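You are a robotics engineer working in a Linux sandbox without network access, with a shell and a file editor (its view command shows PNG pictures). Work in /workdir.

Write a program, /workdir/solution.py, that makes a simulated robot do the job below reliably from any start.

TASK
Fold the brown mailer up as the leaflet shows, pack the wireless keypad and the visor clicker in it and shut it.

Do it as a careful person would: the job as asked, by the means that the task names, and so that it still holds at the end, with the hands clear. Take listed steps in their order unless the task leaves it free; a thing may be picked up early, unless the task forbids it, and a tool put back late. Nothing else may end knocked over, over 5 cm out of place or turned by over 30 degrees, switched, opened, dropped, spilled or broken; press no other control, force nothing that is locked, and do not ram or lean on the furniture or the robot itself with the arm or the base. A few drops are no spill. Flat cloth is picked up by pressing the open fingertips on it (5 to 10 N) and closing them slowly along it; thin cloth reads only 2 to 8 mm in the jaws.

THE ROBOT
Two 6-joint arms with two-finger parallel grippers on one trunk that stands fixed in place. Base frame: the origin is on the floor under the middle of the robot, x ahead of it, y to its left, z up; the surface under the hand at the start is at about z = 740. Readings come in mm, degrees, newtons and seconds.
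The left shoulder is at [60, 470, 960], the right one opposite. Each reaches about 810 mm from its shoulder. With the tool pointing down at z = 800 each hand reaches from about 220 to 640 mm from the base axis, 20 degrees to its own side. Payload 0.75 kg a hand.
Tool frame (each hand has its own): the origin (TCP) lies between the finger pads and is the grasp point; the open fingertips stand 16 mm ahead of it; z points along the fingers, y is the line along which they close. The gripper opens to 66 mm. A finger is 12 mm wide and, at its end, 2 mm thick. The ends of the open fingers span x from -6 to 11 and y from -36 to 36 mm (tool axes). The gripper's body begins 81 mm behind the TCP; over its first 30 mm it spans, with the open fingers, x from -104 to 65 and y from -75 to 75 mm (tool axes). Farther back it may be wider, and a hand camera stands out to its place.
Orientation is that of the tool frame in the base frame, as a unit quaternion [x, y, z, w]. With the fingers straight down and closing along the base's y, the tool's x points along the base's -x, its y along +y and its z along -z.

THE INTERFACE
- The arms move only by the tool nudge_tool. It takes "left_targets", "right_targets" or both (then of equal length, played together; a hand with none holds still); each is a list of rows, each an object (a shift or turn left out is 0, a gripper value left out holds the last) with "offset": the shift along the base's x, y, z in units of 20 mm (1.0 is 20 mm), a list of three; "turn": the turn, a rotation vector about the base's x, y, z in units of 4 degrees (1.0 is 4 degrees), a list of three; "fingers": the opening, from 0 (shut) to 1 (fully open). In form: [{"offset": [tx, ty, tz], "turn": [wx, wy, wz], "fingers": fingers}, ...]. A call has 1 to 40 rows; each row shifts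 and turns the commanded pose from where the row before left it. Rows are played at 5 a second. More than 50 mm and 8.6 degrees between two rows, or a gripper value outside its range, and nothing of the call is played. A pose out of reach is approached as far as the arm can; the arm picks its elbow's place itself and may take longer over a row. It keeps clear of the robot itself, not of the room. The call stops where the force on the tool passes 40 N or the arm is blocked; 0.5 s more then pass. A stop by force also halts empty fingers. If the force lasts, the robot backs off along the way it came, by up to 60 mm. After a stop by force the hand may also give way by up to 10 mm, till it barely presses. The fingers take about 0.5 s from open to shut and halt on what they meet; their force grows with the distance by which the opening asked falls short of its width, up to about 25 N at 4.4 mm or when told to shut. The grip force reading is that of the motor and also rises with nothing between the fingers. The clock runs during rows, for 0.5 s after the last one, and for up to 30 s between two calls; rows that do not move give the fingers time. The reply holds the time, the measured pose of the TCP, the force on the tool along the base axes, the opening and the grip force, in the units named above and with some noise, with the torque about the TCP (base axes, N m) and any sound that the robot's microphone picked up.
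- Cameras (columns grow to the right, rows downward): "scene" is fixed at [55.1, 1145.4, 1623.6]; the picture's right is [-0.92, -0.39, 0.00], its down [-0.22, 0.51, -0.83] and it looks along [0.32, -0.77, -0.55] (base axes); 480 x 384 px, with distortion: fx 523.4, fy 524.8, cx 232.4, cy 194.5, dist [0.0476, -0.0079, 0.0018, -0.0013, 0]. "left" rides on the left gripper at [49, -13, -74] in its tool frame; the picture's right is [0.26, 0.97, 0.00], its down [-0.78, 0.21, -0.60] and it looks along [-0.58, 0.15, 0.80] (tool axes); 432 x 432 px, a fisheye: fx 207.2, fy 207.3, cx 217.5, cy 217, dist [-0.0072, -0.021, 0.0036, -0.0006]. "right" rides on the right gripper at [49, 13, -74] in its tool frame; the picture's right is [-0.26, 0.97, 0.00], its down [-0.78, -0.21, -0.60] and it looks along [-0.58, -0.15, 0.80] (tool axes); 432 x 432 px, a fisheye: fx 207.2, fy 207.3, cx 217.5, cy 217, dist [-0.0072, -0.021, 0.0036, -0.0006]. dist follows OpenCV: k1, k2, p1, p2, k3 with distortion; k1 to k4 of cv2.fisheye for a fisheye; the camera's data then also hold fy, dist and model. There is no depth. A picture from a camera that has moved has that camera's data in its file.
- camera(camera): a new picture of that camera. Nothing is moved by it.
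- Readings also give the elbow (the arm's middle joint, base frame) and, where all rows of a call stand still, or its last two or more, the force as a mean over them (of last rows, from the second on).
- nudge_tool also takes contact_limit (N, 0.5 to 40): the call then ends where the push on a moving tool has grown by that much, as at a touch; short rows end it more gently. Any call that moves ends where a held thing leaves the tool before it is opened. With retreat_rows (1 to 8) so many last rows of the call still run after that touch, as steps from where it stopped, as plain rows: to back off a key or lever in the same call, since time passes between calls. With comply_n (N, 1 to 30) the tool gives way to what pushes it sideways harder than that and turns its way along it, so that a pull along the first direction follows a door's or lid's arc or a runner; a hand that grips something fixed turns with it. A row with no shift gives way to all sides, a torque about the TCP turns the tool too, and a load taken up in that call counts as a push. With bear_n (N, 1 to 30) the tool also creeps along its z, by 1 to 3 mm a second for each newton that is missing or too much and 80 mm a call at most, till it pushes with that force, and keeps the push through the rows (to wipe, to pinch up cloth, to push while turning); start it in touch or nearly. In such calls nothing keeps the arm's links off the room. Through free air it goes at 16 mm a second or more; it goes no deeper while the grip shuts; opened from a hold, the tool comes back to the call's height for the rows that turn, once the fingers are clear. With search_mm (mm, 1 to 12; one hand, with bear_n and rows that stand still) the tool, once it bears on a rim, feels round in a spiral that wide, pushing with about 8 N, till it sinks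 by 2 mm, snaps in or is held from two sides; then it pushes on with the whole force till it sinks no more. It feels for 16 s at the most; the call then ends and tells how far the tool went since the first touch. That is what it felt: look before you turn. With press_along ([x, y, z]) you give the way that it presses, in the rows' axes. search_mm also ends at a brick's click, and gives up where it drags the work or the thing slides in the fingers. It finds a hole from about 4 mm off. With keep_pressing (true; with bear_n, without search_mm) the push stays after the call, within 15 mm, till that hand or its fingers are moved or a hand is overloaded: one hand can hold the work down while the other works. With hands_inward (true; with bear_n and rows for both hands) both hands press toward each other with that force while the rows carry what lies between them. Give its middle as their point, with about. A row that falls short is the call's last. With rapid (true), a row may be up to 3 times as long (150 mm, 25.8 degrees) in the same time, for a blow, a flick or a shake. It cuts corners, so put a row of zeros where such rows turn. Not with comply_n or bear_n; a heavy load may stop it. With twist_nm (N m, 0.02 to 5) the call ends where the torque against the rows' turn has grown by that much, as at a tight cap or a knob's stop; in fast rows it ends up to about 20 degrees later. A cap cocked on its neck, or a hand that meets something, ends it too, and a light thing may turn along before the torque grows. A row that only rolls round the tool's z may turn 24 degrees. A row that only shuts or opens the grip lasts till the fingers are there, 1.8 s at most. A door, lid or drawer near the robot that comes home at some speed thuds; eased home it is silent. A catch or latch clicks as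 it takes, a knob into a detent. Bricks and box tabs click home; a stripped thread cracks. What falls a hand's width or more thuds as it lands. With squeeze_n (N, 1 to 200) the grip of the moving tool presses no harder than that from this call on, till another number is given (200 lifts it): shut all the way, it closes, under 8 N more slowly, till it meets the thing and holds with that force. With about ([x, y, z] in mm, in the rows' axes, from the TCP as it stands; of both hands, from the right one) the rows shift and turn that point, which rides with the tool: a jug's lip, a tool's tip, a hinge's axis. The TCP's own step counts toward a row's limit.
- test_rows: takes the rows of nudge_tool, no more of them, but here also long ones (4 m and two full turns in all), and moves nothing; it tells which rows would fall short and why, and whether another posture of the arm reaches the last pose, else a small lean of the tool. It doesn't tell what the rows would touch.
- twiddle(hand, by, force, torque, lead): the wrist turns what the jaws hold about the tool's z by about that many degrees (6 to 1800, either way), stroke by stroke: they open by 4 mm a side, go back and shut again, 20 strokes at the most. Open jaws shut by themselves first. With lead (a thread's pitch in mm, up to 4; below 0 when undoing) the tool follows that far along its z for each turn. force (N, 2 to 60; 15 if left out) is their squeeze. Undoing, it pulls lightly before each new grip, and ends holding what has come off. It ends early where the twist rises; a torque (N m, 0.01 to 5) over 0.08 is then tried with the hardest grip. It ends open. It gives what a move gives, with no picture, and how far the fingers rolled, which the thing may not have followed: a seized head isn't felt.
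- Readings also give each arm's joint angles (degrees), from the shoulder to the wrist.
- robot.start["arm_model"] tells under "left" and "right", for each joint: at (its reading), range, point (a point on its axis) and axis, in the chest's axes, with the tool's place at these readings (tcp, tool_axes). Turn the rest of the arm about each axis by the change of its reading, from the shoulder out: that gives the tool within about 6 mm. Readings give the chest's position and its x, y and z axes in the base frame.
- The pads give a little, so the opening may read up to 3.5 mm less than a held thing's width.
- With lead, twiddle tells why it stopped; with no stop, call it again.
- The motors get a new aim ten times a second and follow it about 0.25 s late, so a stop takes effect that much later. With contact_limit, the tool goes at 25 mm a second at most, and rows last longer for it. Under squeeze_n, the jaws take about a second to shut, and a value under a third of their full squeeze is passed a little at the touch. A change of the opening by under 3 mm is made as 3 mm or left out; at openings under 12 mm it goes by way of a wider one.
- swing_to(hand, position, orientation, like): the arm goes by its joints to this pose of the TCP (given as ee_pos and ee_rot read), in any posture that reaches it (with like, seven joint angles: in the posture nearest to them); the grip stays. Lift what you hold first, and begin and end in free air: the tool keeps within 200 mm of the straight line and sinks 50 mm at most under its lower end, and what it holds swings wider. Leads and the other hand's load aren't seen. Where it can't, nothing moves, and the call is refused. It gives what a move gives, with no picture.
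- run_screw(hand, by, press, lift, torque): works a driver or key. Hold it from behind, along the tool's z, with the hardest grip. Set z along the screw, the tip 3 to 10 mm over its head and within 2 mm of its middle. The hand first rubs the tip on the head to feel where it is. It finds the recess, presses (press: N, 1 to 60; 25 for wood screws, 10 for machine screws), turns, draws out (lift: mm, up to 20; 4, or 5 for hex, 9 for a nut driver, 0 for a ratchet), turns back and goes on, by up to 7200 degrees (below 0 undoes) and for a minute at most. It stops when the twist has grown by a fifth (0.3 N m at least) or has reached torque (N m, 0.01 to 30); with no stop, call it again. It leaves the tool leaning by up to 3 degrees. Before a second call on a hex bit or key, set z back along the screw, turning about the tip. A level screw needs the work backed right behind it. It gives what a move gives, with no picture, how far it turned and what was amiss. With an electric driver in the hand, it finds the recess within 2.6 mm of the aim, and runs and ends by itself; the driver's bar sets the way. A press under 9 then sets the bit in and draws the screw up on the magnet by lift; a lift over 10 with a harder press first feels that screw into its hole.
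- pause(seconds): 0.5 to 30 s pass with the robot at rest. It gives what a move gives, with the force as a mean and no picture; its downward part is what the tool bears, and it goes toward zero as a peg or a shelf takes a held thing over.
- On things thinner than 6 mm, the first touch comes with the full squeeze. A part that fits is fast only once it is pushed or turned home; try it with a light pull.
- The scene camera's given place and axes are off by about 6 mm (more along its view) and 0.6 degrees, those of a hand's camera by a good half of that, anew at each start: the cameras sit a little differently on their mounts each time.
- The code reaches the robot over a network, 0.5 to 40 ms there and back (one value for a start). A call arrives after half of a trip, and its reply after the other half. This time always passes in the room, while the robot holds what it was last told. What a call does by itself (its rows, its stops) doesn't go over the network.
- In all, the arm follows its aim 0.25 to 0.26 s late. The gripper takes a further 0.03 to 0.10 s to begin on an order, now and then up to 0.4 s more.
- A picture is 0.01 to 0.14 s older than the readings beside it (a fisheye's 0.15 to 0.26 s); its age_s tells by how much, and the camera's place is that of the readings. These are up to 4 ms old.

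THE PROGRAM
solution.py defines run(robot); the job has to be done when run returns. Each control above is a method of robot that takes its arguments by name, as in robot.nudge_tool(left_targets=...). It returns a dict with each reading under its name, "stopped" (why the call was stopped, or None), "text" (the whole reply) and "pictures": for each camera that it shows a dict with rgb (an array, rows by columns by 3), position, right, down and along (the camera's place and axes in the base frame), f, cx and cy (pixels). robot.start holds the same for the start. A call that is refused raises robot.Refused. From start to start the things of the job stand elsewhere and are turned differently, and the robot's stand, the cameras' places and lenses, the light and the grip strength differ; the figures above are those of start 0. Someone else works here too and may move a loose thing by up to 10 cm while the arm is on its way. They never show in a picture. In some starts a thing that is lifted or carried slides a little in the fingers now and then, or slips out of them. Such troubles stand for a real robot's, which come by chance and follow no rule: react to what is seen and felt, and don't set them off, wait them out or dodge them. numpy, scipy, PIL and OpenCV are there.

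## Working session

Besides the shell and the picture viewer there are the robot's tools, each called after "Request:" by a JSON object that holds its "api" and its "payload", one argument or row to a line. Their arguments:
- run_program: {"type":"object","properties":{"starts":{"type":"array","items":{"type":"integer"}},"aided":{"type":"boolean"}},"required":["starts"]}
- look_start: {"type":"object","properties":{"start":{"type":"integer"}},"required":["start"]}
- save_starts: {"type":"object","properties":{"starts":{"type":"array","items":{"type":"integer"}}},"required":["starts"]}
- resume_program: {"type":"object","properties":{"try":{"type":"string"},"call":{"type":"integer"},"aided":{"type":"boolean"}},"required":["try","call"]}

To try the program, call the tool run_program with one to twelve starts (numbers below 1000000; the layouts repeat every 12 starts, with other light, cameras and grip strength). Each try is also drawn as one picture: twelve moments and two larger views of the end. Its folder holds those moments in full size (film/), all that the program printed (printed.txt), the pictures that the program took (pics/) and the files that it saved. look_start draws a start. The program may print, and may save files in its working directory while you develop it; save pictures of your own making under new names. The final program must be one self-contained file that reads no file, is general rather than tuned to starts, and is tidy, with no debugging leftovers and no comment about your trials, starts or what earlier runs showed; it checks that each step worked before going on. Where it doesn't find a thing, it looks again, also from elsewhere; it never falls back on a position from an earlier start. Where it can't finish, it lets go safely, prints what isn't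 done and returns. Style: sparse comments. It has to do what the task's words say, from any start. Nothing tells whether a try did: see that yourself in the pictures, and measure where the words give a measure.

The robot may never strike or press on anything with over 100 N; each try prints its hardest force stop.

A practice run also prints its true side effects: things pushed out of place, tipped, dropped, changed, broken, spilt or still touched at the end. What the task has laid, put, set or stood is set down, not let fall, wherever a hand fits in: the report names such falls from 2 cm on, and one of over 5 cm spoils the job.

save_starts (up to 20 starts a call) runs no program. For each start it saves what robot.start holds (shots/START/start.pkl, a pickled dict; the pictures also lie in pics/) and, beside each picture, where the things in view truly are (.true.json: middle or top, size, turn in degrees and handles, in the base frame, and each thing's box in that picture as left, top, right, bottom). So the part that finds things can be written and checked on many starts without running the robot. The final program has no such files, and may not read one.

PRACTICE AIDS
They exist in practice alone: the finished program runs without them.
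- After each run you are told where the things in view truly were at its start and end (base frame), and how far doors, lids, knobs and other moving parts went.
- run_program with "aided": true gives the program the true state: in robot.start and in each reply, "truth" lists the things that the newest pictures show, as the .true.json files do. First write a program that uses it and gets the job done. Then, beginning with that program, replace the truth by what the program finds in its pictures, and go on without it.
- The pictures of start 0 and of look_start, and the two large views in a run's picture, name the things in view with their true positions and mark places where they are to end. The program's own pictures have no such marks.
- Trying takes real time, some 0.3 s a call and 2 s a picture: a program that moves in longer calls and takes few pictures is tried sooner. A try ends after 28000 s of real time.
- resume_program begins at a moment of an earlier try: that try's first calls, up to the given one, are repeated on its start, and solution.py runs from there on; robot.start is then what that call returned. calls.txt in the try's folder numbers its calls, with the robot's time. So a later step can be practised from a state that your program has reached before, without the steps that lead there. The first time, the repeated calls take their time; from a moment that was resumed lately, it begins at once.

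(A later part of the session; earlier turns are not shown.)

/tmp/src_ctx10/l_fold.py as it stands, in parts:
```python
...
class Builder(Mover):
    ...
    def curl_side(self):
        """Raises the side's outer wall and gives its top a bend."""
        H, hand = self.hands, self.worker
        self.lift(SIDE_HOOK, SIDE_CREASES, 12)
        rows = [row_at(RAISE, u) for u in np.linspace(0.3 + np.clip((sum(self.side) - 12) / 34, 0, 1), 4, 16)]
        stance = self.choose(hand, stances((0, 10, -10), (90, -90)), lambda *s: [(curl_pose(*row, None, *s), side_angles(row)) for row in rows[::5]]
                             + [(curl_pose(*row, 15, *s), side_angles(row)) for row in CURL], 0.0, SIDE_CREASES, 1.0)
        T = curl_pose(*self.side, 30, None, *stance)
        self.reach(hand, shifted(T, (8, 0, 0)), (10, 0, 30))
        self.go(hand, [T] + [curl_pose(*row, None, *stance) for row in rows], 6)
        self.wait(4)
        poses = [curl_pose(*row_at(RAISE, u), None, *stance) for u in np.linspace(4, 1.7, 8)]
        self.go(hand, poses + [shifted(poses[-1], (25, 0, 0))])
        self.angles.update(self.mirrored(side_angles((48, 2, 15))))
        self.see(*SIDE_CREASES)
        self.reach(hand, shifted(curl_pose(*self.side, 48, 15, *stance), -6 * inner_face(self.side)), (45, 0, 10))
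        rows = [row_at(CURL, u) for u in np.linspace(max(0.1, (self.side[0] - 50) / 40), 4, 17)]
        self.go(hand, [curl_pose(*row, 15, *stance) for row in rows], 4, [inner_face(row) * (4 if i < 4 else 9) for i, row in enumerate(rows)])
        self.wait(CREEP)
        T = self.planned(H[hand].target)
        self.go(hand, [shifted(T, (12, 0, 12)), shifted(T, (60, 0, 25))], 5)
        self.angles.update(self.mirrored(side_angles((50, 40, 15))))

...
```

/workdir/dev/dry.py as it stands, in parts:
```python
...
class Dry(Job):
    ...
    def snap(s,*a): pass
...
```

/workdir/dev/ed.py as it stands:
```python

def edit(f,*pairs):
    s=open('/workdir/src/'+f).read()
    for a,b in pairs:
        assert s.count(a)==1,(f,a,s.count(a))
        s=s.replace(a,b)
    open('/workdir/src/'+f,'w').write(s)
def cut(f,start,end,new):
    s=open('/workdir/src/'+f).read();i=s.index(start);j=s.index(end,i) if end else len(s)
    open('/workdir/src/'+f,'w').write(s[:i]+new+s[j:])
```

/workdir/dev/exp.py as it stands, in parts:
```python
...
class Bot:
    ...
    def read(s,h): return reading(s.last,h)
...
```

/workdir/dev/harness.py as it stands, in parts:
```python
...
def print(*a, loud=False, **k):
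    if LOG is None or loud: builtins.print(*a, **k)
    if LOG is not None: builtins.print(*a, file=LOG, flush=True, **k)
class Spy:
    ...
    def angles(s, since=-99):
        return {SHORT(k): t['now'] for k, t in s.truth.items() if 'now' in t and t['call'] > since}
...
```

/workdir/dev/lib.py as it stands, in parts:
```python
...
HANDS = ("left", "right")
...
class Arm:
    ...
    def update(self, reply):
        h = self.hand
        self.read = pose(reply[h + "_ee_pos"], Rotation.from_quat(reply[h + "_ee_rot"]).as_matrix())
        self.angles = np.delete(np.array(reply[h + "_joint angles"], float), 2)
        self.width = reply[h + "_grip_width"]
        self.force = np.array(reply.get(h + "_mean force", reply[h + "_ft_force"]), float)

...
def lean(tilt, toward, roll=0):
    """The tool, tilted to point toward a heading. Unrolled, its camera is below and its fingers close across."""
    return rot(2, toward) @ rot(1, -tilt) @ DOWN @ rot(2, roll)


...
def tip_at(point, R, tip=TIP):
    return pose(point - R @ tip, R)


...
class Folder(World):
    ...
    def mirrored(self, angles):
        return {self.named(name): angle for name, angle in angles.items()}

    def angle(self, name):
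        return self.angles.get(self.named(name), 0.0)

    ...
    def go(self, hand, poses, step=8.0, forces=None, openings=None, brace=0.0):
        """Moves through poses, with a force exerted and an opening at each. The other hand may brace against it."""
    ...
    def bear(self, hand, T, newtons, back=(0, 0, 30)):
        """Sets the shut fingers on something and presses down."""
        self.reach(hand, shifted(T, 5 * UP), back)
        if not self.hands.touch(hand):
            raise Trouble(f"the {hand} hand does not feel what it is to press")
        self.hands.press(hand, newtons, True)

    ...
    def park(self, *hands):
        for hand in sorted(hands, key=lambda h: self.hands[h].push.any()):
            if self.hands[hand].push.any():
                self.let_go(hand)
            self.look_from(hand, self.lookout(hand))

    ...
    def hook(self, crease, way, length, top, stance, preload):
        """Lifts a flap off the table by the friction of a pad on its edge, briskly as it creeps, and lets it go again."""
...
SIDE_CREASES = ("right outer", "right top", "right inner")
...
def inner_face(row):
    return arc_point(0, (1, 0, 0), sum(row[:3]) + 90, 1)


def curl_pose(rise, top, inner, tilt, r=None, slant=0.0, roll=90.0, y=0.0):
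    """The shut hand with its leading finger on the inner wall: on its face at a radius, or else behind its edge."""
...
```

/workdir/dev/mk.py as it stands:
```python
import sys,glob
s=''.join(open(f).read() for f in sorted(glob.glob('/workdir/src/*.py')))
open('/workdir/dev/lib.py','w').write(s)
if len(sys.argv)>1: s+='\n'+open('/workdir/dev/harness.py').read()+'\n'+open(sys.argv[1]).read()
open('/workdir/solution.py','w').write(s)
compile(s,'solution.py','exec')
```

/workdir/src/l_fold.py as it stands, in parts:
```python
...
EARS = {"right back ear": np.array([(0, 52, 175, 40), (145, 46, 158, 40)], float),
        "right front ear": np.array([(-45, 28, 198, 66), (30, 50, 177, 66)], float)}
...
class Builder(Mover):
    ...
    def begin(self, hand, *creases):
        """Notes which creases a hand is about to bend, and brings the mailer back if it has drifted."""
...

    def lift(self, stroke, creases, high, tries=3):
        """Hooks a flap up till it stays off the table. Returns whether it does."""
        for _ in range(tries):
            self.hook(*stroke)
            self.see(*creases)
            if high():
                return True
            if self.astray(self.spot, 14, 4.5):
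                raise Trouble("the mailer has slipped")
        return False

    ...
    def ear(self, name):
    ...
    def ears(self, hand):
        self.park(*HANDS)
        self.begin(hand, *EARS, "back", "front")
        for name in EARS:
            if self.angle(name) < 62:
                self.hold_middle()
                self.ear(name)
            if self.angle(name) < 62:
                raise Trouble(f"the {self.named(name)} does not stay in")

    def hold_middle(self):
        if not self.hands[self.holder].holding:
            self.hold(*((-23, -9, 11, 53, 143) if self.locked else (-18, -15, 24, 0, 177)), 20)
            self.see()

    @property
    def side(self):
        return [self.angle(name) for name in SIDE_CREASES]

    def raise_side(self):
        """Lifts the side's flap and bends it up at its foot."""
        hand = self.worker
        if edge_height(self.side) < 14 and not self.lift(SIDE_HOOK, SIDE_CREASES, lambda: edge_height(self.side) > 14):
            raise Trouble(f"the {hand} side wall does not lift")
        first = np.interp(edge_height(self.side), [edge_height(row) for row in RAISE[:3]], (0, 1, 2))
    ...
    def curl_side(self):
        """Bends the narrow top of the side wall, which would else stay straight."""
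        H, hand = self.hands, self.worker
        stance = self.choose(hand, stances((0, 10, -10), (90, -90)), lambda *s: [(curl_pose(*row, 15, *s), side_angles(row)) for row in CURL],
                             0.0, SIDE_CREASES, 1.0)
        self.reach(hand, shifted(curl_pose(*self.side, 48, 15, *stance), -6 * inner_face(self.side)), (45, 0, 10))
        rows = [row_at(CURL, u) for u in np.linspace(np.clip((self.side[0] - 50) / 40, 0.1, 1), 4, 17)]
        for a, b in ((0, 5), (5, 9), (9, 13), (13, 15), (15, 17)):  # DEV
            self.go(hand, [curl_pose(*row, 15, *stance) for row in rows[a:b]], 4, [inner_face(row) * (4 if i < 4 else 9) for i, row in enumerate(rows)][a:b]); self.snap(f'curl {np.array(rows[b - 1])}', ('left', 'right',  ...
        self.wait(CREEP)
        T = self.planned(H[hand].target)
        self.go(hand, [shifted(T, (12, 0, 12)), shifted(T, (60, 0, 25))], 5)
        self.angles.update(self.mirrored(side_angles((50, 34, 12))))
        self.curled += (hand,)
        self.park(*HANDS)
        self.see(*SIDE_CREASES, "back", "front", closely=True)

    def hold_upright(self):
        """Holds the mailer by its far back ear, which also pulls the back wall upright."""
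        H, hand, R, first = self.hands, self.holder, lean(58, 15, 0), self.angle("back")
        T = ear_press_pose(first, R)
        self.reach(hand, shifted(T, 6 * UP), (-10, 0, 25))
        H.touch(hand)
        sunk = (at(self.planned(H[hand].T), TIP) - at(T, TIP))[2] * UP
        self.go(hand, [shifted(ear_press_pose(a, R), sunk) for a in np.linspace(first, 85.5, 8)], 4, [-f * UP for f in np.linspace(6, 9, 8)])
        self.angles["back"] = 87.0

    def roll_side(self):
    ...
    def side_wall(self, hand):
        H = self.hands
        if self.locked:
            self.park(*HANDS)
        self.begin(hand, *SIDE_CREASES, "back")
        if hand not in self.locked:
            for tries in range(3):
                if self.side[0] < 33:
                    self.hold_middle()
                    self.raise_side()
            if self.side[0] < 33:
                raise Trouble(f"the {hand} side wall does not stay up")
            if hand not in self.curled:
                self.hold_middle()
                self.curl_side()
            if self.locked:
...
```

View /workdir/v/a.png

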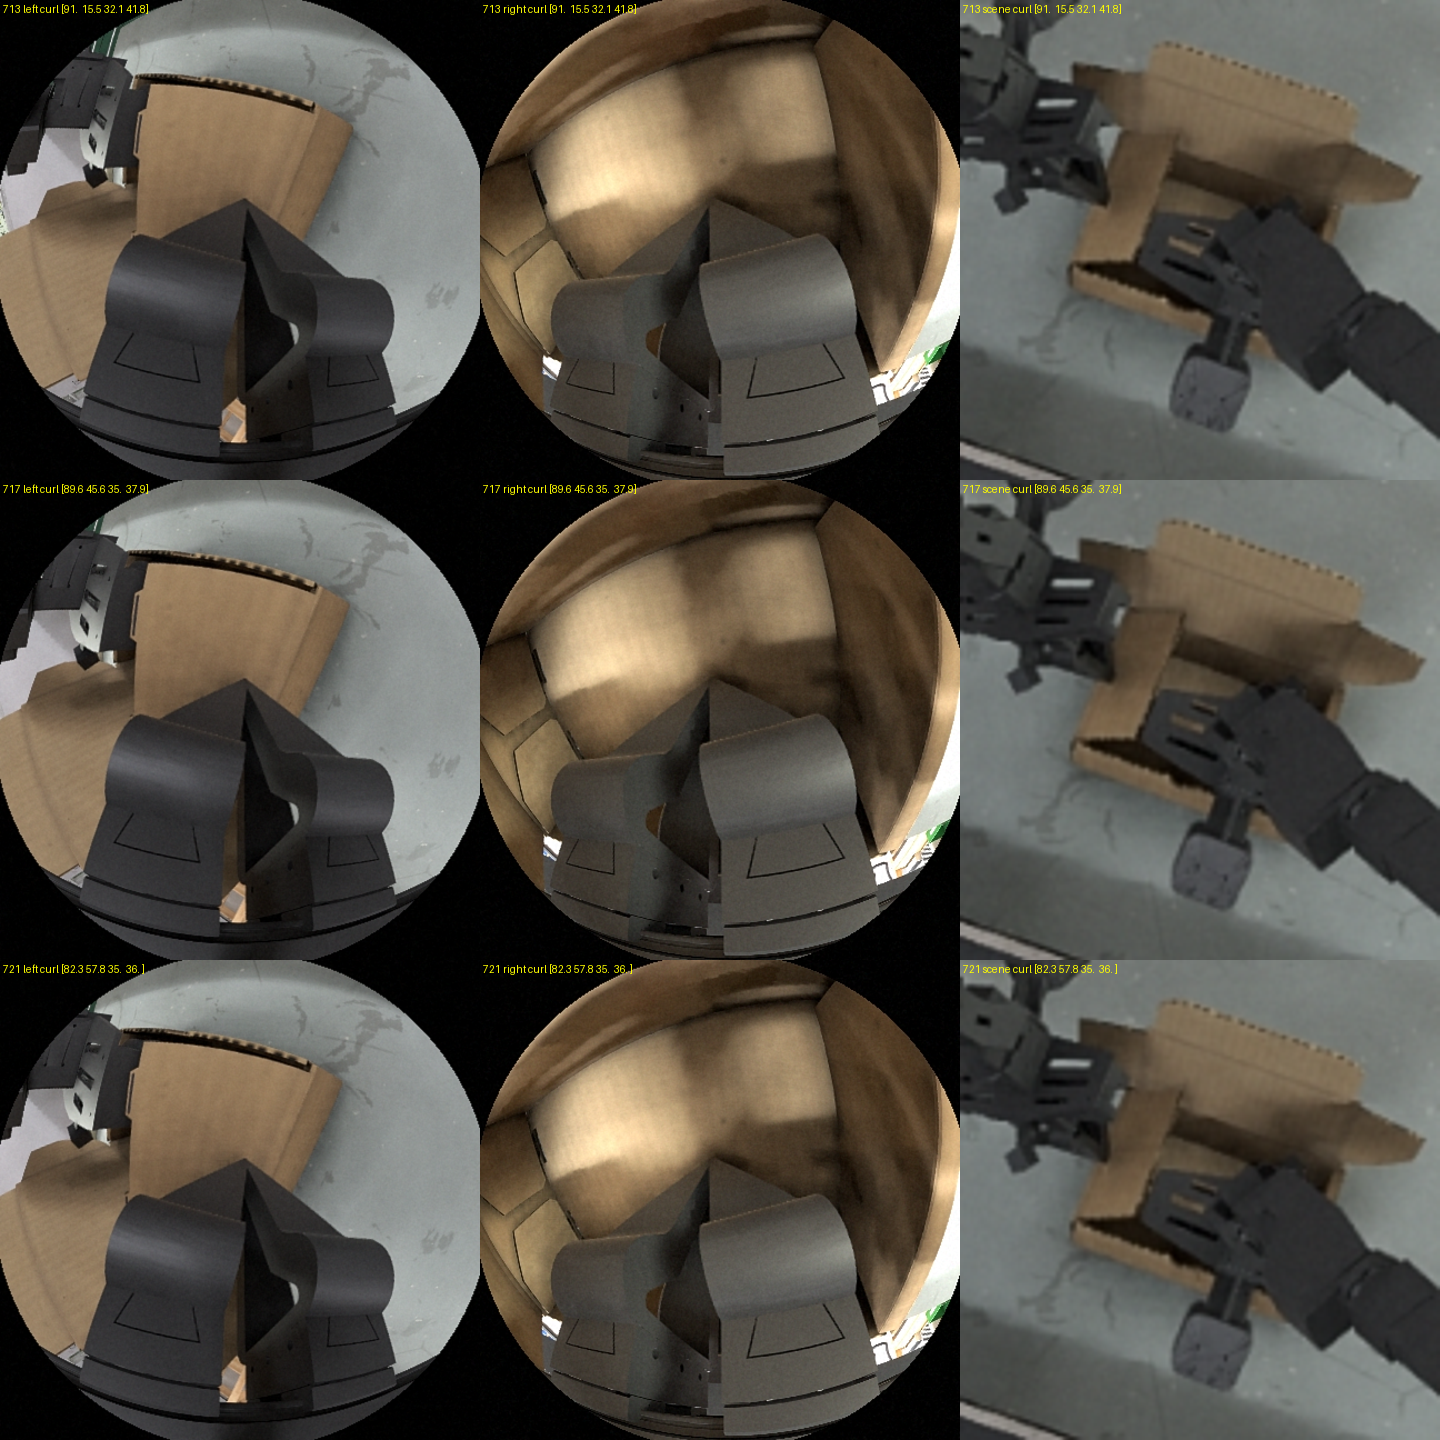

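```bash
cd /workdir && cat > dev/t15.py <<'E'
import glob,re,sys
for d in sorted(glob.glob('/workdir/runs/06[2-9]_start*')):
    try: L=open(d+'/log.txt').read().split('\n')
    except: continue
    st={};hook=''
    for l in L:
        if l.startswith('  hook'): hook=l.strip()
        if not l.startswith('['): continue
        before=dict(st)
        for k,v in re.findall(r'(\w+)=(-?\d+)(?= |$)',l.split('|')[0]): st[k]=int(v)
        m=re.search(r'lift:.*saw ([LR])outer',l)
        if m:
            s=m[1];g=lambda S,k:S.get(s+k,0)
            print(d[-11:],s,'ears',g(before,'be'),g(before,'fe'),'back',before.get('back'),'front',before.get('front'),'| from',g(before,'outer'),g(before,'top'),g(before,'inner'),'to',g(st,'outer'),g(st,'top'),g(st,'inner'),'ears',g(st,'be'),g(st,'fe'),hook[5:])
E
python3 dev/t15.py | tail -70; grep -n "ear" src/b_model.py | head
```

```text
066_start72 R ears 86 87 back 63 front 89 | from 0 1 0 to 12 -1 0 ears 86 87 z 1.7 in -0.9 up -2.5 6.0
066_start72 L ears 68 84 back 89 front 88 | from 0 0 0 to 1 -1 -1 ears 68 84 z 1.5 in 0.3 up -3.1 6.0
066_start72 L ears 68 84 back 89 front 88 | from 1 -1 -1 to 0 0 0 ears 68 84 z 1.5 in -6.0 up -10.8 6.0
066_start72 L ears 68 84 back 89 front 88 | from 0 0 0 to 1 0 0 ears 68 84 z 1.3 in 0.4 up -2.2 6.0
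066_start72 L ears 68 84 back 89 front 89 | from 0 0 0 to 1 0 -1 ears 68 84 z 1.2 in 0.4 up -3.4 6.0
066_start72 L ears 68 84 back 89 front 89 | from 1 0 -1 to 1 0 -1 ears 68 84 z 1.2 in 0.8 up -3.6 6.0
066_start72 L ears 68 84 back 89 front 89 | from 1 0 -1 to 4 5 -2 ears 71 84 z 1.4 in 1.0 up -4.5 6.0
066_start72 L ears 71 84 back 88 front 89 | from 4 5 -2 to 6 7 -1 ears 74 84 z 1.4 in -2.6 up -7.2 6.0
066_start73 R ears 86 87 back 63 front 88 | from 0 1 0 to 1 0 -2 ears 86 87 z -0.2 in -0.8 up -3.3 6.0
066_start73 R ears 86 87 back 63 front 88 | from 1 0 -2 to 0 1 0 ears 86 87 z -0.7 in -0.5 up -3.3 6.0
066_start73 R ears 86 87 back 63 front 88 | from 0 1 0 to 11 1 0 ears 86 87 z -0.5 in -0.7 up -2.3 6.0
066_start73 L ears 67 83 back 88 front 88 | from 0 0 0 to 0 0 0 ears 67 83 z 6.0 in -6.0 up -9.5 6.0
066_start73 L ears 67 83 back 88 front 88 | from 0 0 0 to 3 8 -1 ears 69 83 z -4.0 in -0.3 up -3.6 0.0
066_start73 L ears 69 83 back 88 front 88 | from 3 8 -1 to 5 10 -1 ears 72 83 z -4.0 in -5.1 up -10.0 0.0
066_start74 R ears 86 87 back 63 front 89 | from 0 1 0 to 1 0 0 ears 86 87 z 0.3 in -0.4 up -3.8 6.0
066_start74 R ears 86 87 back 63 front 89 | from 1 0 0 to 11 1 0 ears 86 87 z 0.3 in -0.3 up -3.6 6.0
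066_start74 L ears 67 85 back 88 front 88 | from 0 0 0 to 3 8 -2 ears 69 85 z -4.0 in -1.6 up -4.7 0.0
066_start74 L ears 69 85 back 88 front 89 | from 3 8 -2 to 5 11 -1 ears 72 85 z -4.0 in -5.7 up -10.4 0.0
066_start75 R ears 83 87 back 64 front 89 | from 0 1 0 to 0 3 -2 ears 83 87 z 0.4 in -1.7 up -5.6 6.0
066_start75 R ears 83 87 back 64 front 89 | from 0 3 -2 to 9 4 0 ears 83 87 z 0.2 in -1.8 up -4.4 6.0
066_start75 L ears 75 85 back 90 front 88 | from 0 0 0 to 10 0 0 ears 81 85 z -4.0 in -0.6 up -2.7 0.0
066_start76 R ears 85 88 back 64 front 88 | from 0 1 0 to 12 -1 0 ears 85 88 z 1.7 in 0.4 up -2.5 6.0
066_start76 L ears 83 84 back 91 front 88 | from 0 0 0 to 11 1 0 ears 83 84 z 0.8 in -0.9 up -3.6 6.0
066_start77 R ears 84 87 back 64 front 87 | from 0 1 0 to 1 -1 -1 ears 84 87 z 0.5 in -0.2 up -4.2 6.0
066_start77 R ears 84 87 back 64 front 87 | from 1 -1 -1 to 1 0 -2 ears 84 87 z 0.4 in -0.2 up -3.7 6.0
066_start77 R ears 84 87 back 64 front 87 | from 1 0 -2 to 0 1 -1 ears 84 87 z 0.3 in -0.0 up -2.2 6.0
066_start77 R ears 84 87 back 64 front 87 | from 0 1 -1 to 1 1 -1 ears 84 87 z 0.3 in -0.6 up -4.0 6.0
066_start77 R ears 84 87 back 64 front 87 | from 1 1 -1 to 10 2 0 ears 84 87 z 0.5 in -0.2 up -3.6 6.0
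066_start77 L ears 72 84 back 88 front 88 | from 0 0 0 to 0 1 -2 ears 72 84 z 1.1 in -0.9 up -4.7 6.0
066_start77 L ears 72 84 back 88 front 88 | from 0 1 -2 to 0 3 -2 ears 72 84 z 1.0 in -1.1 up -4.0 6.0
066_start77 L ears 72 84 back 88 front 88 | from 0 3 -2 to 0 3 -2 ears 72 84 z 0.9 in -0.9 up -3.7 6.0
066_start77 L ears 72 84 back 88 front 88 | from 0 4 -2 to 6 5 -1 ears 74 84 z 0.8 in -1.6 up -5.2 6.0
066_start78 R ears 84 86 back 64 front 88 | from 0 1 0 to 12 0 0 ears 84 86 z 0.3 in -0.3 up -2.8 6.0
066_start79 R ears 84 86 back 64 front 89 | from 0 1 0 to 1 0 0 ears 84 86 z 1.4 in -0.7 up -2.1 6.0
066_start79 R ears 84 86 back 64 front 89 | from 1 0 0 to 12 -1 0 ears 84 86 z 1.5 in -0.8 up -2.3 6.0
066_start80 R ears 85 87 back 62 front 89 | from 0 1 0 to 9 4 0 ears 85 87 z -4.0 in -0.7 up -2.8 0.0
066_start80 L ears 70 86 back 88 front 89 | from 0 0 0 to 1 -1 -1 ears 70 86 z 0.4 in -0.8 up -5.1 6.0
066_start80 L ears 70 86 back 88 front 89 | from 1 -1 -1 to 1 0 0 ears 70 86 z 0.4 in -1.0 up -5.1 6.0
066_start80 L ears 70 86 back 88 front 89 | from 1 0 0 to 0 2 -2 ears 70 86 z 0.5 in -0.9 up -4.5 6.0
066_start80 L ears 70 86 back 88 front 89 | from 0 2 -2 to 4 5 -2 ears 72 86 z 0.5 in -0.8 up -5.3 6.0
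066_start80 L ears 72 86 back 88 front 89 | from 4 5 -2 to 8 6 0 ears 80 86 z 0.5 in -3.5 up -7.8 6.0
066_start81 R ears 83 87 back 65 front 88 | from 0 1 0 to 12 0 0 ears 83 87 z -0.5 in -1.8 up -4.4 6.0
066_start81 L ears 70 84 back 88 front 88 | from 0 0 0 to 1 0 -1 ears 70 84 z -0.5 in -1.0 up -3.5 6.0
066_start81 L ears 70 84 back 88 front 88 | from 1 0 -1 to 1 0 -1 ears 70 84 z -0.4 in -0.5 up -2.9 6.0
066_start81 L ears 70 84 back 88 front 88 | from 1 0 -1 to 1 0 -2 ears 70 84 z -0.4 in -0.8 up -3.6 6.0
066_start81 L ears 70 84 back 88 front 88 | from 1 0 -2 to 0 1 -1 ears 70 84 z -0.6 in -0.6 up -4.1 6.0
066_start81 L ears 70 84 back 88 front 89 | from 0 1 -1 to 0 2 -2 ears 70 84 z -0.4 in -0.3 up -3.9 6.0
066_start81 L ears 70 84 back 88 front 89 | from 0 2 -2 to 0 3 -2 ears 70 84 z -0.6 in -0.9 up -4.3 6.0
066_start81 L ears 70 84 back 88 front 89 | from 0 3 -2 to 4 5 -2 ears 72 84 z -0.7 in -1.3 up -5.1 6.0
066_start81 L ears 72 84 back 88 front 89 | from 4 5 -2 to 10 6 0 ears 81 84 z -0.6 in -3.6 up -9.1 6.0
066_start82 R ears 86 86 back 63 front 89 | from 0 1 0 to 1 0 -1 ears 86 86 z -0.2 in -0.4 up -3.9 6.0
066_start82 R ears 86 86 back 63 front 89 | from 1 0 -1 to 0 2 -2 ears 86 86 z -0.6 in -0.1 up -5.4 6.0
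066_start82 R ears 86 86 back 63 front 89 | from 0 2 -2 to 10 4 0 ears 86 86 z -0.5 in -0.3 up -3.5 6.0
066_start82 L ears 71 84 back 88 front 88 | from 0 0 0 to 8 6 0 ears 80 84 z -4.0 in -1.2 up -5.2 0.0
066_start83 R ears 85 87 back 64 front 88 | from 0 1 0 to 11 0 0 ears 85 87 z 0.5 in -0.2 up -3.1 6.0
066_start83 L ears 81 86 back 91 front 88 | from 0 0 0 to 0 0 0 ears 81 86 z 1.5 in 0.4 up -1.7 6.0
066_start83 L ears 81 86 back 91 front 88 | from 0 0 0 to 1 0 0 ears 81 86 z 1.2 in 1.1 up -1.1 6.0
066_start83 L ears 81 86 back 91 front 88 | from 1 0 0 to 13 0 0 ears 84 86 z 1.0 in 1.5 up -0.9 6.0
069_start81 L ears 70 84 back 88 front 88 | from 0 0 0 to 0 2 -2 ears 70 84 z -0.5 in -1.1 up -4.7 6.0
069_start81 L ears 70 84 back 88 front 88 | from 0 2 -2 to 1 3 -2 ears 70 84 z -0.6 in -0.8 up -4.2 6.0
069_start81 L ears 70 84 back 88 front 88 | from 1 3 -2 to 4 4 -2 ears 72 84 z -0.4 in -0.9 up -3.7 6.0
069_start81 L ears 72 84 back 88 front 88 | from 4 4 -2 to 9 6 0 ears 80 84 z -0.4 in -3.9 up -8.2 6.0
23:    ear = [(85, 59), (133, 59), (137, 63), (137, 99.5), (113, 114.5), (85, 114.5)]
27:                ("front ear", "front", 85, [(x, -y) for x, y in reversed(ear)]),
28:                ("back ear", "back", 85, ear),
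```

```bash
cd /workdir && cat src/j_look.py; grep -h "ear:" runs/066_start*/log.txt | sed 's/.*ear: //' | cut -c1-120 | head -50
```

```text
# ---------------------------------------------------------- keeping track

SURVEY = np.array([(55, 8, 74, 0, 92, 55), (42, 0, 85, 0, 58, 25), (30, -3, 90, 0, 80, 30), (5, -3, 90, 0, 80, 5)], float)
BLOCKS = {name: Solid((0, -w / 2, w / 2, -l / 2, l / 2), (h, -w / 2, w / 2, -l / 2, l / 2), step=8.0)
          for name, ((w, l, h), _) in ITEMS.items()}


# The shapes in which a side wall and the lid come to rest.
SHAPES = {"right outer": [side_angles(row) for row in ((3, 2, 8), (48, 4, 15), (50, 36, 14), (52, 52, 62), (90, 88, 92))],
          "tuck": [{"lid": lid, "tuck": tuck} for lid, tuck in ((9, 66), (52, 70), (90, 89))]}


def showing_blank(views, place):
    """Those views whose cameras can be located against the flat blank."""
    frames, good = unfold(on_table(*place), {}), []
    for view in views:
        believed = view.T
        count, share = locate_camera(view, frames)
        view.T = believed
        good += [view] * bool(count > 90 and share > 0.6)
    return good


class Watcher(Folder):
    """Finding the things and following the mailer's shape."""

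    table, scene, locked = None, None, ()

    def look_round(self, shift=0.0):
        H, views = self.hands, []
        for q in SURVEY - (shift, 0, 0, 0, 0, shift):
            H.run({h: H.arc(h, q) for h in HANDS}, 2)
            views += [H.look(h) for h in HANDS]
        return views

    def calibrate_on(self, views, place):
        place, residual = calibrate(self.hands, showing_blank(views, place), place)
        for view in views:
            view.T = self.hands.camera_pose(view, self.hands[view.camera].error)
        self.M = on_table(*place)
        self.table, leaflet = find_table(views, self.M)
        self.obstacles["leaflet"] = ROUND_LEAFLET, leaflet
        return place, residual

    def survey(self):
        """Finds the blank, the table, the leaflet and the items, and calibrates the arms on the blank."""
        H = self.hands
        for h in HANDS:
            H.swing(h, np.r_[min(H[h].angles[0], 50), SURVEY[-1, 1:5], min(H[h].angles[5], 50)])
        for shift in (0, 8, 25):
            views = self.look_round(shift)
            guesses = sorted(map(guess_blank, views[:6]), reverse=True)
            place = next((place for _, place in guesses if len(showing_blank(views, place)) >= 3), None)
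            if place is None:
                continue
            place, _ = self.calibrate_on(views, place)
            for h in HANDS:
                room = self.room(h)
                for q in viewpoints(H[h], self.M, 9, lambda q: room(arm_parts(H[h], q)) > 24):
                    self.travel(h, q, 22)
                    H.send({h: [H[h].told]}, 1)
                    views.append(H.look(h))
                self.travel(h, PARK, 22)
            place, residual = self.calibrate_on(views, place)
            print('calibrated', place, round(residual, 2), len(views))  # DEV
            if residual < 0.55 and len(showing_blank(views[8:], place)) >= 11:
                for name in ITEMS:
                    self.note(name, find_item(name, views))
                return
        raise Trouble("the flat mailer is not to be seen")

    def note(self, name, place):
        self.obstacles.pop(name, None)
        if place is not None:
            self.obstacles[name] = BLOCKS[name], on_table(*place)

    def whereabouts(self, name):
        """Where an item was last seen; if it is lost, it is sought all over the table."""
        for shift in (0, 20):
            if name not in self.obstacles:
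                for h in HANDS:
                    self.travel(h, SURVEY[-1])
                self.note(name, find_item(name, self.look_round(shift)))
        if name not in self.obstacles:
            raise Trouble(f"the {name} is not to be seen")
        return self.obstacles[name][1]

    def views(self, closely=False):
        """Pictures from where the hands are and from the scene camera; closely, first from above the front."""
        H, views = self.hands, []
        if closely:
            self.look_from(self.worker, self.lookout(self.worker, 1))
            views.append(H.look(self.worker))
            self.park(self.worker)
        views += [H.look(h) for h in HANDS]
        if self.scene is not None:
            views.append(H.look("scene"))
            views[-1].T = self.scene
        things = list(self.obstacles.values()) + [(BLOCKS[name], self.M @ place) for name, place in self.contents.items()]
        for view in views:
            weigh(view, self.table, things)
        return views

    def state(self, shape=()):
        angles = {**self.angles, **self.mirrored(dict(shape))}
        return np.array([*self.M[:2, 3], heading(self.M[:, 0])] + [angles.get(name, 0.0) for name in CREASES])

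    def see_blank(self):
        """Finds the flat blank anew, and the scene camera's place by it."""
        self.scene, flat = None, np.zeros(len(CREASES))
        views, spread = self.views(), np.r_[10, 10, 5, flat + 0.1]
        fits = [fit_mailer(views, [self.state()], spread)]
        if fits[0][1] < 0.6:
            fits += [fit_mailer(views, [np.r_[guess_blank(view)[1], flat]], spread) for view in views]
        x, share = max(fits, key=lambda fit: fit[1])
        if share < 0.4:
            raise Trouble("the flat mailer is not to be seen")
        self.M = on_table(*x[:3])
        scene = self.hands.look("scene")
        count, share = locate_camera(scene, self.frames(), 12)
        self.scene = scene.T if count > 120 and share > 0.55 else None
        print('blank', self.M[:2, 3], round(heading(self.M[:, 0]), 1), 'scene', count, round(share, 2))  # DEV

    def see(self, *free, closely=False, unsure=False, parked=True):
        """Measures the mailer's place and its creases; the free ones may be far from where they are expected."""
        self.park(*[h for h in HANDS if parked and not self.hands[h].push.any()])
        priors = [self.state()] + [self.state(shape) for name in free if unsure for shape in SHAPES.get(name, ())]
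        doubt = 35.0 if unsure and len(priors) == 1 else 18.0
        fixed = [name for name in CREASES if name.split()[0] in self.locked and "wing" not in name]
        views, creases = self.views(closely), np.array([doubt if self.named(name) in free else 0.3 if name in fixed else 3.0 for name in CREASES])
        x, share = fit_mailer(views, priors, np.r_[5, 5, 2.5, creases])
        for spread in (np.r_[18, 18, 8, creases], np.r_[5, 5, 2.5, 2 * creases + 6], np.r_[45, 45, 16, creases]):
            if share < 0.55:
                x, share = max((x, share), fit_mailer(views, priors, spread), key=lambda fit: fit[1])
        self.share = share  # DEV
        if share < 0.3:
            raise Trouble("the mailer is not to be seen")
        self.M, self.angles = on_table(*x[:3]), dict(zip(CREASES, x[3:]))

    def astray(self, target, mm=12.0, degrees=3.5):
        miss = inv(target) @ self.M
        return norm(miss[:2, 3]) > mm or abs(heading(miss[:, 0])) > degrees
back=65 front=95 Lbe=85 | saw Lbe=85 back=64 0.78  
front=89 Lfe=85 | saw Lfe=82 front=87 0.77  
box=383,-28,-92 back=63 Rbe=86 | saw Rbe=82 back=62 0.77  
box=384,-29,-92 Rfe=87 | saw Rfe=86 front=88 0.79  
back=64 Lbe=83 | saw Lbe=81 back=64 0.74  
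box=395,-38,-93 front=90 Lfe=84 | saw Lfe=82 front=100 0.69 OFF front=100/90 
back=63 Rbe=86 | saw Rbe=86 back=63 0.76  
front=88 Rfe=87 | saw Rfe=88 front=88 0.77  
back=64 Lbe=84 | saw Lbe=82 back=65 0.75  
box=408,-34,-94 front=90 Lfe=86 | saw Lfe=80 front=99 0.68 OFF front=99/90 
box=408,-34,-94 back=63 Rbe=86 | saw Rbe=87 back=63 0.86  
front=89 Lfe=85 Rfe=87 | saw Rfe=86 front=94 0.78 OFF front=94/89 
back=65 Lbe=83 | saw Lbe=81 back=64 0.68  
box=370,14,-90 front=90 Lfe=86 | saw Lfe=83 front=91 0.64  
back=64 Rbe=83 | saw Rbe=82 back=63 0.73  
box=372,12,-90 front=89 Rfe=87 | saw Rfe=88 front=88 0.69  
back=65 Lbe=83 | saw Lbe=79 back=64 0.79  
front=90 Lfe=85 | saw Lfe=84 front=91 0.74  
back=64 Rbe=85 | saw Rbe=86 back=65 0.74  
front=88 Rfe=88 | saw Rfe=88 front=87 0.78  
box=390,-28,-92 back=66 Lbe=83 | saw Lbe=82 back=67 0.83  
box=389,-28,-92 front=90 Lfe=85 | saw Lfe=83 front=91 0.83  
back=64 Rbe=84 | saw Rbe=83 back=65 0.66  
front=87 Rfe=87 | saw Rfe=87 front=88 0.65  
box=381,-28,-94 back=65 Lbe=83 | saw Lbe=84 back=66 0.83  
box=382,-28,-93 front=89 Lfe=86 | saw Lfe=88 front=100 0.78 OFF front=100/89 
back=64 Rbe=84 | saw Rbe=84 back=64 0.76  
front=88 Rfe=86 | saw Rfe=87 front=88 0.74  
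back=66 Lbe=82 | saw Lbe=82 back=67 0.78  
front=90 Lfe=84 | saw Lfe=86 front=91 0.74  
box=390,-21,-94 back=64 Rbe=85 | saw Rbe=86 back=63 0.73  
front=89 Rbe=84 Rfe=86 | saw Rfe=87 front=90 0.71  
back=64 Lbe=82 lid=0 | saw Lbe=81 back=64 0.82  
front=90 Lfe=86 | saw Lfe=83 front=89 0.80  
back=62 Ltop=0 Rbe=85 | saw Rbe=86 back=62 0.85  
front=89 Rfe=87 | saw Rfe=89 front=89 0.85  
box=391,-24,-92 back=66 Lbe=82 | saw Lbe=84 back=65 0.82  
front=89 Lfe=85 Rfe=-40 | saw Lfe=91 front=99 0.75 OFF front=99/89 
back=65 Rbe=83 | saw Rbe=82 back=64 0.81  
box=392,-26,-92 front=88 Rfe=87 | saw Rfe=86 front=88 0.80  
back=65 Lbe=84 Rbe=6 | saw Lbe=82 back=64 0.73  
front=90 Lfe=85 | saw Lfe=81 front=91 0.72  
back=63 Lbe=83 Rbe=87 | saw Rbe=87 back=62 0.72  
box=397,-36,-91 front=89 Rbe=86 Rfe=86 | saw Rfe=88 front=90 0.70  
back=66 Lbe=85 | saw Lbe=84 back=65 0.80  
box=377,-25,-89 front=90 Lfe=87 | saw Lfe=90 front=97 0.75 OFF front=97/90 
back=64 Rbe=85 | saw Rbe=84 back=65 0.71  
front=88 Rfe=87 | saw Rfe=86 front=89 0.69  
```

```bash
cd /workdir && cp -r src /tmp/src_ctx12 && cat > /tmp/e.py <<'E'
exec(open('dev/ed.py').read())
edit('src/l_fold.py',
('''        for a, b in ((0, 5), (5, 9), (9, 13), (13, 15), (15, 17)):  # DEV
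            self.go(hand, [curl_pose(*row, 15, *stance) for row in rows[a:b]], 4, [inner_face(row) * (4 if i < 4 else 9) for i, row in enumerate(rows)][a:b]); self.snap(f'curl {np.array(rows[b - 1])}', ('left', 'right', 'scene'))  # DEV
''','''        self.go(hand, [curl_pose(*row, 15, *stance) for row in rows], 4, [inner_face(row) * (4 if i < 4 else 9) for i, row in enumerate(rows)])
        self.snap('curl')  # DEV
'''),
('''        for name in EARS:
            if self.angle(name) < 62:
                self.hold_middle()
                self.ear(name)
            if self.angle(name) < 62:
                raise''','''        for name in EARS:
            if self.angle(name) < 78:
                self.hold_middle()
                self.ear(name)
            if self.angle(name) < 70:
                raise'''),
('''    @property
    def side(self):''','''    def hold_wall(self):
        self.bear(self.holder, tip_at(np.array([-76.0, 0, 66]), lean(45, 0, -90)), 12, (-10, 0, 15))

    @property
    def side(self):'''),
('''        self.angles["back"] = 87.0
''','''        self.angles.update(self.mirrored({"back": 87.0, "left back ear": 70.0}))
'''),
('''        if self.locked:
            self.park(*HANDS)
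        self.begin(hand, *SIDE_CREASES, "back")
''','''        if self.locked and self.angles[hand + " outer"] < 33:
            self.ears(hand)  # holding the mailer by an ear turns that out, where it would jam the wall
        self.begin(hand, *SIDE_CREASES, "back")
'''),
('''                self.hold_middle()
                self.curl_side()
            if self.locked:
                self.bear(self.holder, tip_at(np.array([-76.0, 0, 66]), lean(45, 0, -90)), 12, (-10, 0, 15))
            else:
                self.hold_upright()
''','''                if self.locked:
                    self.park(self.holder)
                self.hold_wall() if self.locked else self.hold_middle()
                self.curl_side()
            self.hold_wall() if self.locked else self.hold_upright()
'''),
('def lift(self, stroke, creases, high, tries=3):','def lift(self, stroke, creases, high, tries=4):'))
E
python3 /tmp/e.py; cat dev/e14.py; python3 dev/mk.py dev/e14.py
```

```text
def run(robot):
    R,H,W=begin(robot,'/workdir/runs/066_start81/m/553.pkl')
    play(W,7,7)
Traceback (most recent call last):
  File "/tmp/e.py", line 2, in <module>
    edit('src/l_fold.py',
    ~~~~^^^^^^^^^^^^^^^^^
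    ('''        for a, b in ((0, 5), (5, 9), (9, 13), (13, 15), (15, 17)):  # DEV
    ^^^^^^^^^^^^^^^^^^^^^^^^^^^^^^^^^^^^^^^^^^^^^^^^^^^^^^^^^^^^^^^^^^^^^^^^^^^^^
    ...<42 lines>...
    '''),
    ^^^^^
    ('def lift(self, stroke, creases, high, tries=3):','def lift(self, stroke, creases, high, tries=4):'))
    ^^^^^^^^^^^^^^^^^^^^^^^^^^^^^^^^^^^^^^^^^^^^^^^^^^^^^^^^^^^^^^^^^^^^^^^^^^^^^^^^^^^^^^^^^^^^^^^^^^^^^^
  File "<string>", line 3, in edit
FileNotFoundError: [Errno 2] No such file or directory: '/workdir/src/src/l_fold.py'
```

Request:
{"api": "resume_program", "payload": {
  "try": "066_start81",
  "call": 553,
  "aided": true
}}

```text
start 81: the program ran to its end; ended at 1250 s after 253 calls; force stops 0; side effects: none; picture: runs/070_start81/film.png
truly, at the start (base frame, mm): brown mailer middle [309.0, 34.0, 741.0], turned -94.0 degrees; wireless keypad middle [499.0, -308.0, 749.0], turned -143.0 degrees; brown mailer inside top [313.0, 33.0, 743.0], turned -94.0 degrees; visor clicker middle [303.0, 350.0, 748.0], turned 119.0 degrees; brown mailer right inner wall middle [295.0, -152.0, 741.0], turned to 0.0 degrees (shut 90.0, open 0.0); brown mailer right wall top middle [298.0, -119.0, 741.0], turned to 0.0 degrees (shut 90.0, open 0.0); brown mailer left outer wall middle [319.0, 152.0, 741.0], turned to -0.0 degrees (shut 90.0, open 0.0); brown mailer left wall top middle [321.0, 186.0, 741.0], turned to 0.0 degrees (shut 90.0, open 0.0); brown mailer right outer wall middle [300.0, -85.0, 741.0], turned to -0.0 degrees (shut 90.0, open 0.0); brown mailer left inner wall middle [324.0, 219.0, 741.0], turned to 0.0 degrees (shut 90.0, open 0.0); brown mailer right back ear middle [386.0, -83.0, 741.0], turned to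 0.0 degrees (shut 90.0, open 0.0); brown mailer left back ear middle [403.0, 137.0, 741.0], turned to 0.0 degrees (shut 90.0, open 0.0); brown mailer left front ear middle [233.0, 150.0, 741.0], turned to -0.0 degrees (shut 90.0, open 0.0); brown mailer right front ear middle [216.0, -69.0, 741.0], turned to -0.0 degrees (shut 90.0, open 0.0); brown mailer back wall middle [396.0, 27.0, 741.0], turned to -0.0 degrees (shut 90.0, open 0.0); brown mailer front wall middle [223.0, 40.0, 741.0], turned to 0.0 degrees (shut 90.0, open 0.0)
truly, at the end (base frame, mm): brown mailer middle [400.0, -29.0, 742.0], turned -92.0 degrees; wireless keypad middle [497.0, -346.0, 749.0], turned 90.0 degrees; brown mailer inside top [404.0, -29.0, 743.0], turned -92.0 degrees; visor clicker middle [303.0, 350.0, 748.0], turned 119.0 degrees; brown mailer right lid wing middle [454.0, -130.0, 858.0], turned to -0.7 degrees (shut 90.0, open 0.0); brown mailer left lid wing middle [461.0, 68.0, 858.0], turned to -0.0 degrees (shut 90.0, open 0.0); brown mailer right wall top middle [396.0, -114.0, 802.0], turned to 93.2 degrees (shut 90.0, open 0.0); brown mailer left wall top middle [403.0, 56.0, 802.0], turned to 94.9 degrees (shut 90.0, open 0.0); brown mailer right outer wall middle [396.0, -117.0, 772.0], turned to 89.6 degrees (shut 90.0, open 0.0); brown mailer left outer wall middle [403.0, 60.0, 772.0], turned to 89.6 degrees (shut 90.0, open 0.0); brown mailer right inner wall middle [396.0, -110.0, 772.0], turned to 86.1 degrees (shut 90.0, open 0.0); brown mailer left inner wall middle [403.0, 53.0, 772.0], turned to 85.4 degrees (shut 90.0, open 0.0); brown mailer tuck flap middle [458.0, -31.0, 939.0], turned to -0.0 degrees (shut 90.0, open 0.0); brown mailer lid middle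 [457.0, -31.0, 857.0], turned to -0.1 degrees (shut 90.0, open 0.0); brown mailer front wall middle [343.0, -26.0, 772.0], turned to 89.4 degrees (shut 90.0, open 0.0); brown mailer back wall middle [456.0, -31.0, 772.0], turned to 89.4 degrees (shut 90.0, open 0.0)
truly, parts that move: brown mailer right inner wall turns from 90 (shut) to 0 (open) degrees: 0 at the start, 0 to 86.4 on the way, 86.1 at the end; brown mailer right wall top turns from 90 (shut) to 0 (open) degrees: 0 at the start, 0 to 94.2 on the way, 93.2 at the end; brown mailer left outer wall turns from 90 (shut) to 0 (open) degrees: -0 at the start, -0 to 90.5 on the way, 89.6 at the end; brown mailer left wall top turns from 90 (shut) to 0 (open) degrees: 0 at the start, 0 to 99.6 on the way, 94.9 at the end; brown mailer right outer wall turns from 90 (shut) to 0 (open) degrees: -0 at the start, -0 to 90.5 on the way, 89.6 at the end; brown mailer left inner wall turns from 90 (shut) to 0 (open) degrees: 0 at the start, -9.2 to 111.1 on the way, 85.4 at the end; brown mailer right back ear turns from 90 (shut) to 0 (open) degrees: 0 at the start, 0 to 90.1 on the way, 90 at the end; brown mailer left back ear turns from 90 (shut) to 0 (open) degrees: 0 at the start, 0 to 90.2 on the way, 89.5 at the end
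done, t 1250 cpu 16 stops 0 retries 1
```

```bash
cd /workdir && sed -i "s#'src/l_fold.py'#'l_fold.py'#" /tmp/e.py && python3 /tmp/e.py && python3 dev/mk.py dev/e14.py && grep -c hold_wall solution.py
```

```text
3
```

Request:
{"api": "resume_program", "payload": {
  "try": "066_start81",
  "call": 553,
  "aided": true
}}

```text
start 81: the program ran to its end; ended at 1241 s after 225 calls; force stops 0; side effects: none; picture: runs/071_start81/film.png
truly, at the start (base frame, mm): brown mailer middle [309.0, 34.0, 741.0], turned -94.0 degrees; wireless keypad middle [499.0, -308.0, 749.0], turned -143.0 degrees; brown mailer inside top [313.0, 33.0, 743.0], turned -94.0 degrees; visor clicker middle [303.0, 350.0, 748.0], turned 119.0 degrees; brown mailer right inner wall middle [295.0, -152.0, 741.0], turned to 0.0 degrees (shut 90.0, open 0.0); brown mailer right wall top middle [298.0, -119.0, 741.0], turned to 0.0 degrees (shut 90.0, open 0.0); brown mailer left outer wall middle [319.0, 152.0, 741.0], turned to -0.0 degrees (shut 90.0, open 0.0); brown mailer left wall top middle [321.0, 186.0, 741.0], turned to 0.0 degrees (shut 90.0, open 0.0); brown mailer right outer wall middle [300.0, -85.0, 741.0], turned to -0.0 degrees (shut 90.0, open 0.0); brown mailer left inner wall middle [324.0, 219.0, 741.0], turned to 0.0 degrees (shut 90.0, open 0.0); brown mailer right back ear middle [386.0, -83.0, 741.0], turned to 0.0 degrees (shut 90.0, open 0.0); brown mailer left back ear middle [403.0, 137.0, 741.0], turned to 0.0 degrees (shut 90.0, open 0.0); brown mailer left front ear middle [233.0, 150.0, 741.0], turned to -0.0 degrees (shut 90.0, open 0.0); brown mailer right front ear middle [216.0, -69.0, 741.0], turned to -0.0 degrees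 (shut 90.0, open 0.0); brown mailer back wall middle [396.0, 27.0, 741.0], turned to -0.0 degrees (shut 90.0, open 0.0); brown mailer front wall middle [223.0, 40.0, 741.0], turned to 0.0 degrees (shut 90.0, open 0.0)
truly, at the end (base frame, mm): brown mailer middle [396.0, -28.0, 741.0], turned -91.0 degrees; wireless keypad middle [497.0, -346.0, 749.0], turned 90.0 degrees; brown mailer inside top [400.0, -29.0, 743.0], turned -91.0 degrees; visor clicker middle [303.0, 350.0, 748.0], turned 119.0 degrees; brown mailer right lid wing middle [453.0, -129.0, 858.0], turned to -0.7 degrees (shut 90.0, open 0.0); brown mailer left lid wing middle [456.0, 70.0, 858.0], turned to 0.0 degrees (shut 90.0, open 0.0); brown mailer right wall top middle [395.0, -114.0, 802.0], turned to 93.2 degrees (shut 90.0, open 0.0); brown mailer left wall top middle [398.0, 57.0, 802.0], turned to 93.5 degrees (shut 90.0, open 0.0); brown mailer right outer wall middle [395.0, -117.0, 772.0], turned to 89.6 degrees (shut 90.0, open 0.0); brown mailer right inner wall middle [395.0, -110.0, 772.0], turned to 86.1 degrees (shut 90.0, open 0.0); brown mailer left outer wall middle [398.0, 60.0, 772.0], turned to 89.6 degrees (shut 90.0, open 0.0); brown mailer left inner wall middle [398.0, 53.0, 772.0], turned to 85.8 degrees (shut 90.0, open 0.0); brown mailer tuck flap middle [455.0, -29.0, 939.0], turned to -0.0 degrees (shut 90.0, open 0.0); brown mailer lid middle [454.0, -29.0, 857.0], turned to -0.0 degrees (shut 90.0, open 0.0); brown mailer front wall middle [340.0, -27.0, 772.0], turned to 89.5 degrees (shut 90.0, open 0.0); brown mailer back wall middle [453.0, -29.0, 772.0], turned to 89.4 degrees (shut 90.0, open 0.0)
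truly, parts that move: brown mailer right inner wall turns from 90 (shut) to 0 (open) degrees: 0 at the start, 0 to 86.3 on the way, 86.1 at the end; brown mailer right wall top turns from 90 (shut) to 0 (open) degrees: 0 at the start, 0 to 94.3 on the way, 93.2 at the end; brown mailer left outer wall turns from 90 (shut) to 0 (open) degrees: -0 at the start, -0 to 90.4 on the way, 89.6 at the end; brown mailer left wall top turns from 90 (shut) to 0 (open) degrees: 0 at the start, -1 to 99.4 on the way, 93.5 at the end; brown mailer right outer wall turns from 90 (shut) to 0 (open) degrees: -0 at the start, -0 to 90.4 on the way, 89.6 at the end; brown mailer left inner wall turns from 90 (shut) to 0 (open) degrees: 0 at the start, -1.2 to 111.2 on the way, 85.8 at the end; brown mailer right back ear turns from 90 (shut) to 0 (open) degrees: 0 at the start, 0 to 90 on the way, 89.9 at the end; brown mailer left back ear turns from 90 (shut) to 0 (open) degrees: 0 at the start, 0 to 145.5 on the way, 89.5 at the end
done, t 1241 cpu 9 stops 0 retries 0
```

```bash
cd /workdir && cat runs/071_start81/log.txt | cut -c1-200
```

```text
/workdir/runs/071_start81
[571] hold_middle: box=393,-28,-90 back=88 front=88 Lbe=70 Lfe=84 Rbe=90 Rfe=90 Rinner=86 Rwing=-1 Router=90 Rtop=93 | saw  0.76  
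  choose left (0, -10, 0) 1.0
[586] ear: Lbe=87 Lfe=72 | saw Lbe=88 back=87 0.74  
  hook z -0.5 in -1.3 up -5.9 6.0
[607] lift: Linner=-1 Louter=1 Ltop=-1 | saw Louter=2 Ltop=-3 Linner=-1 0.73  
  hook z -0.4 in -1.2 up -3.7 6.0
[624] lift: box=393,-28,-91 Louter=0 Ltop=3 | saw Louter=3 Ltop=-3 Linner=-0 0.73  
  hook z -0.5 in -1.3 up -4.1 6.0
[642] lift: Lfe=80 Linner=0 Louter=8 Ltop=4 | saw Louter=11 Ltop=-1 Linner=-1 0.76  
[659] raise_side: Lfe=85 Linner=2 Louter=49 Ltop=7 | saw Louter=49 Ltop=5 Linner=6 0.79  
[690] curl: box=394,-28,-91 Lbe=88 Lfe=88 Linner=8 Louter=73 Ltop=96 Rtop=94 | l tip [87.1 -3.  63.5] aim [83.5 -0.  65.7] F [-4.7  4.5  1. ] w 0.0
[705] curl_side: box=394,-27,-91 Lbe=87 Lfe=85 Linner=2 Louter=50 Ltop=56 Rtop=93 | saw Louter=51 Ltop=43 Linner=17 back=87 front=88 0.77 OFF Ltop=43/56 Linner=17/2 
[733] u5: box=395,-27,-91 Lbe=90 Lfe=90 Linner=44 Louter=90 Ltop=99 Rtop=94 | l tip [71.8 -9.5 27.3] aim [72.2 -8.  25. ] F [ 3.1 -1.5  3.5] w 38.0
[737] close: box=396,-28,-91 Linner=111 Ltop=69 | l tip [84.6 -7.2 28.6] aim [85.5 -8.  26.2] F [-5.4  2.3 -0. ] w 8.6
  [739] ODD heard: click, click
[742] S10: box=396,-29,-91 front=89 Linner=100 Ltop=81 | l tip [84.2 -6.6 19.9] aim [84.6 -7.2 20. ] F [ 0.3 -0.4 13.3] w 9.2
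[750] side_wall: back=89 Linner=98 | saw Louter=90 Ltop=74 Linner=114 0.71 OFF Linner=114/98 
[778] side_wall: box=396,-28,-91 front=90 Linner=86 Ltop=94 Rtop=93 | saw back=87 front=84 0.68 OFF front=84/90 
MARK 7 call 778 t 1241 cpu 9
done, t 1241 cpu 9 stops 0 retries 0
```

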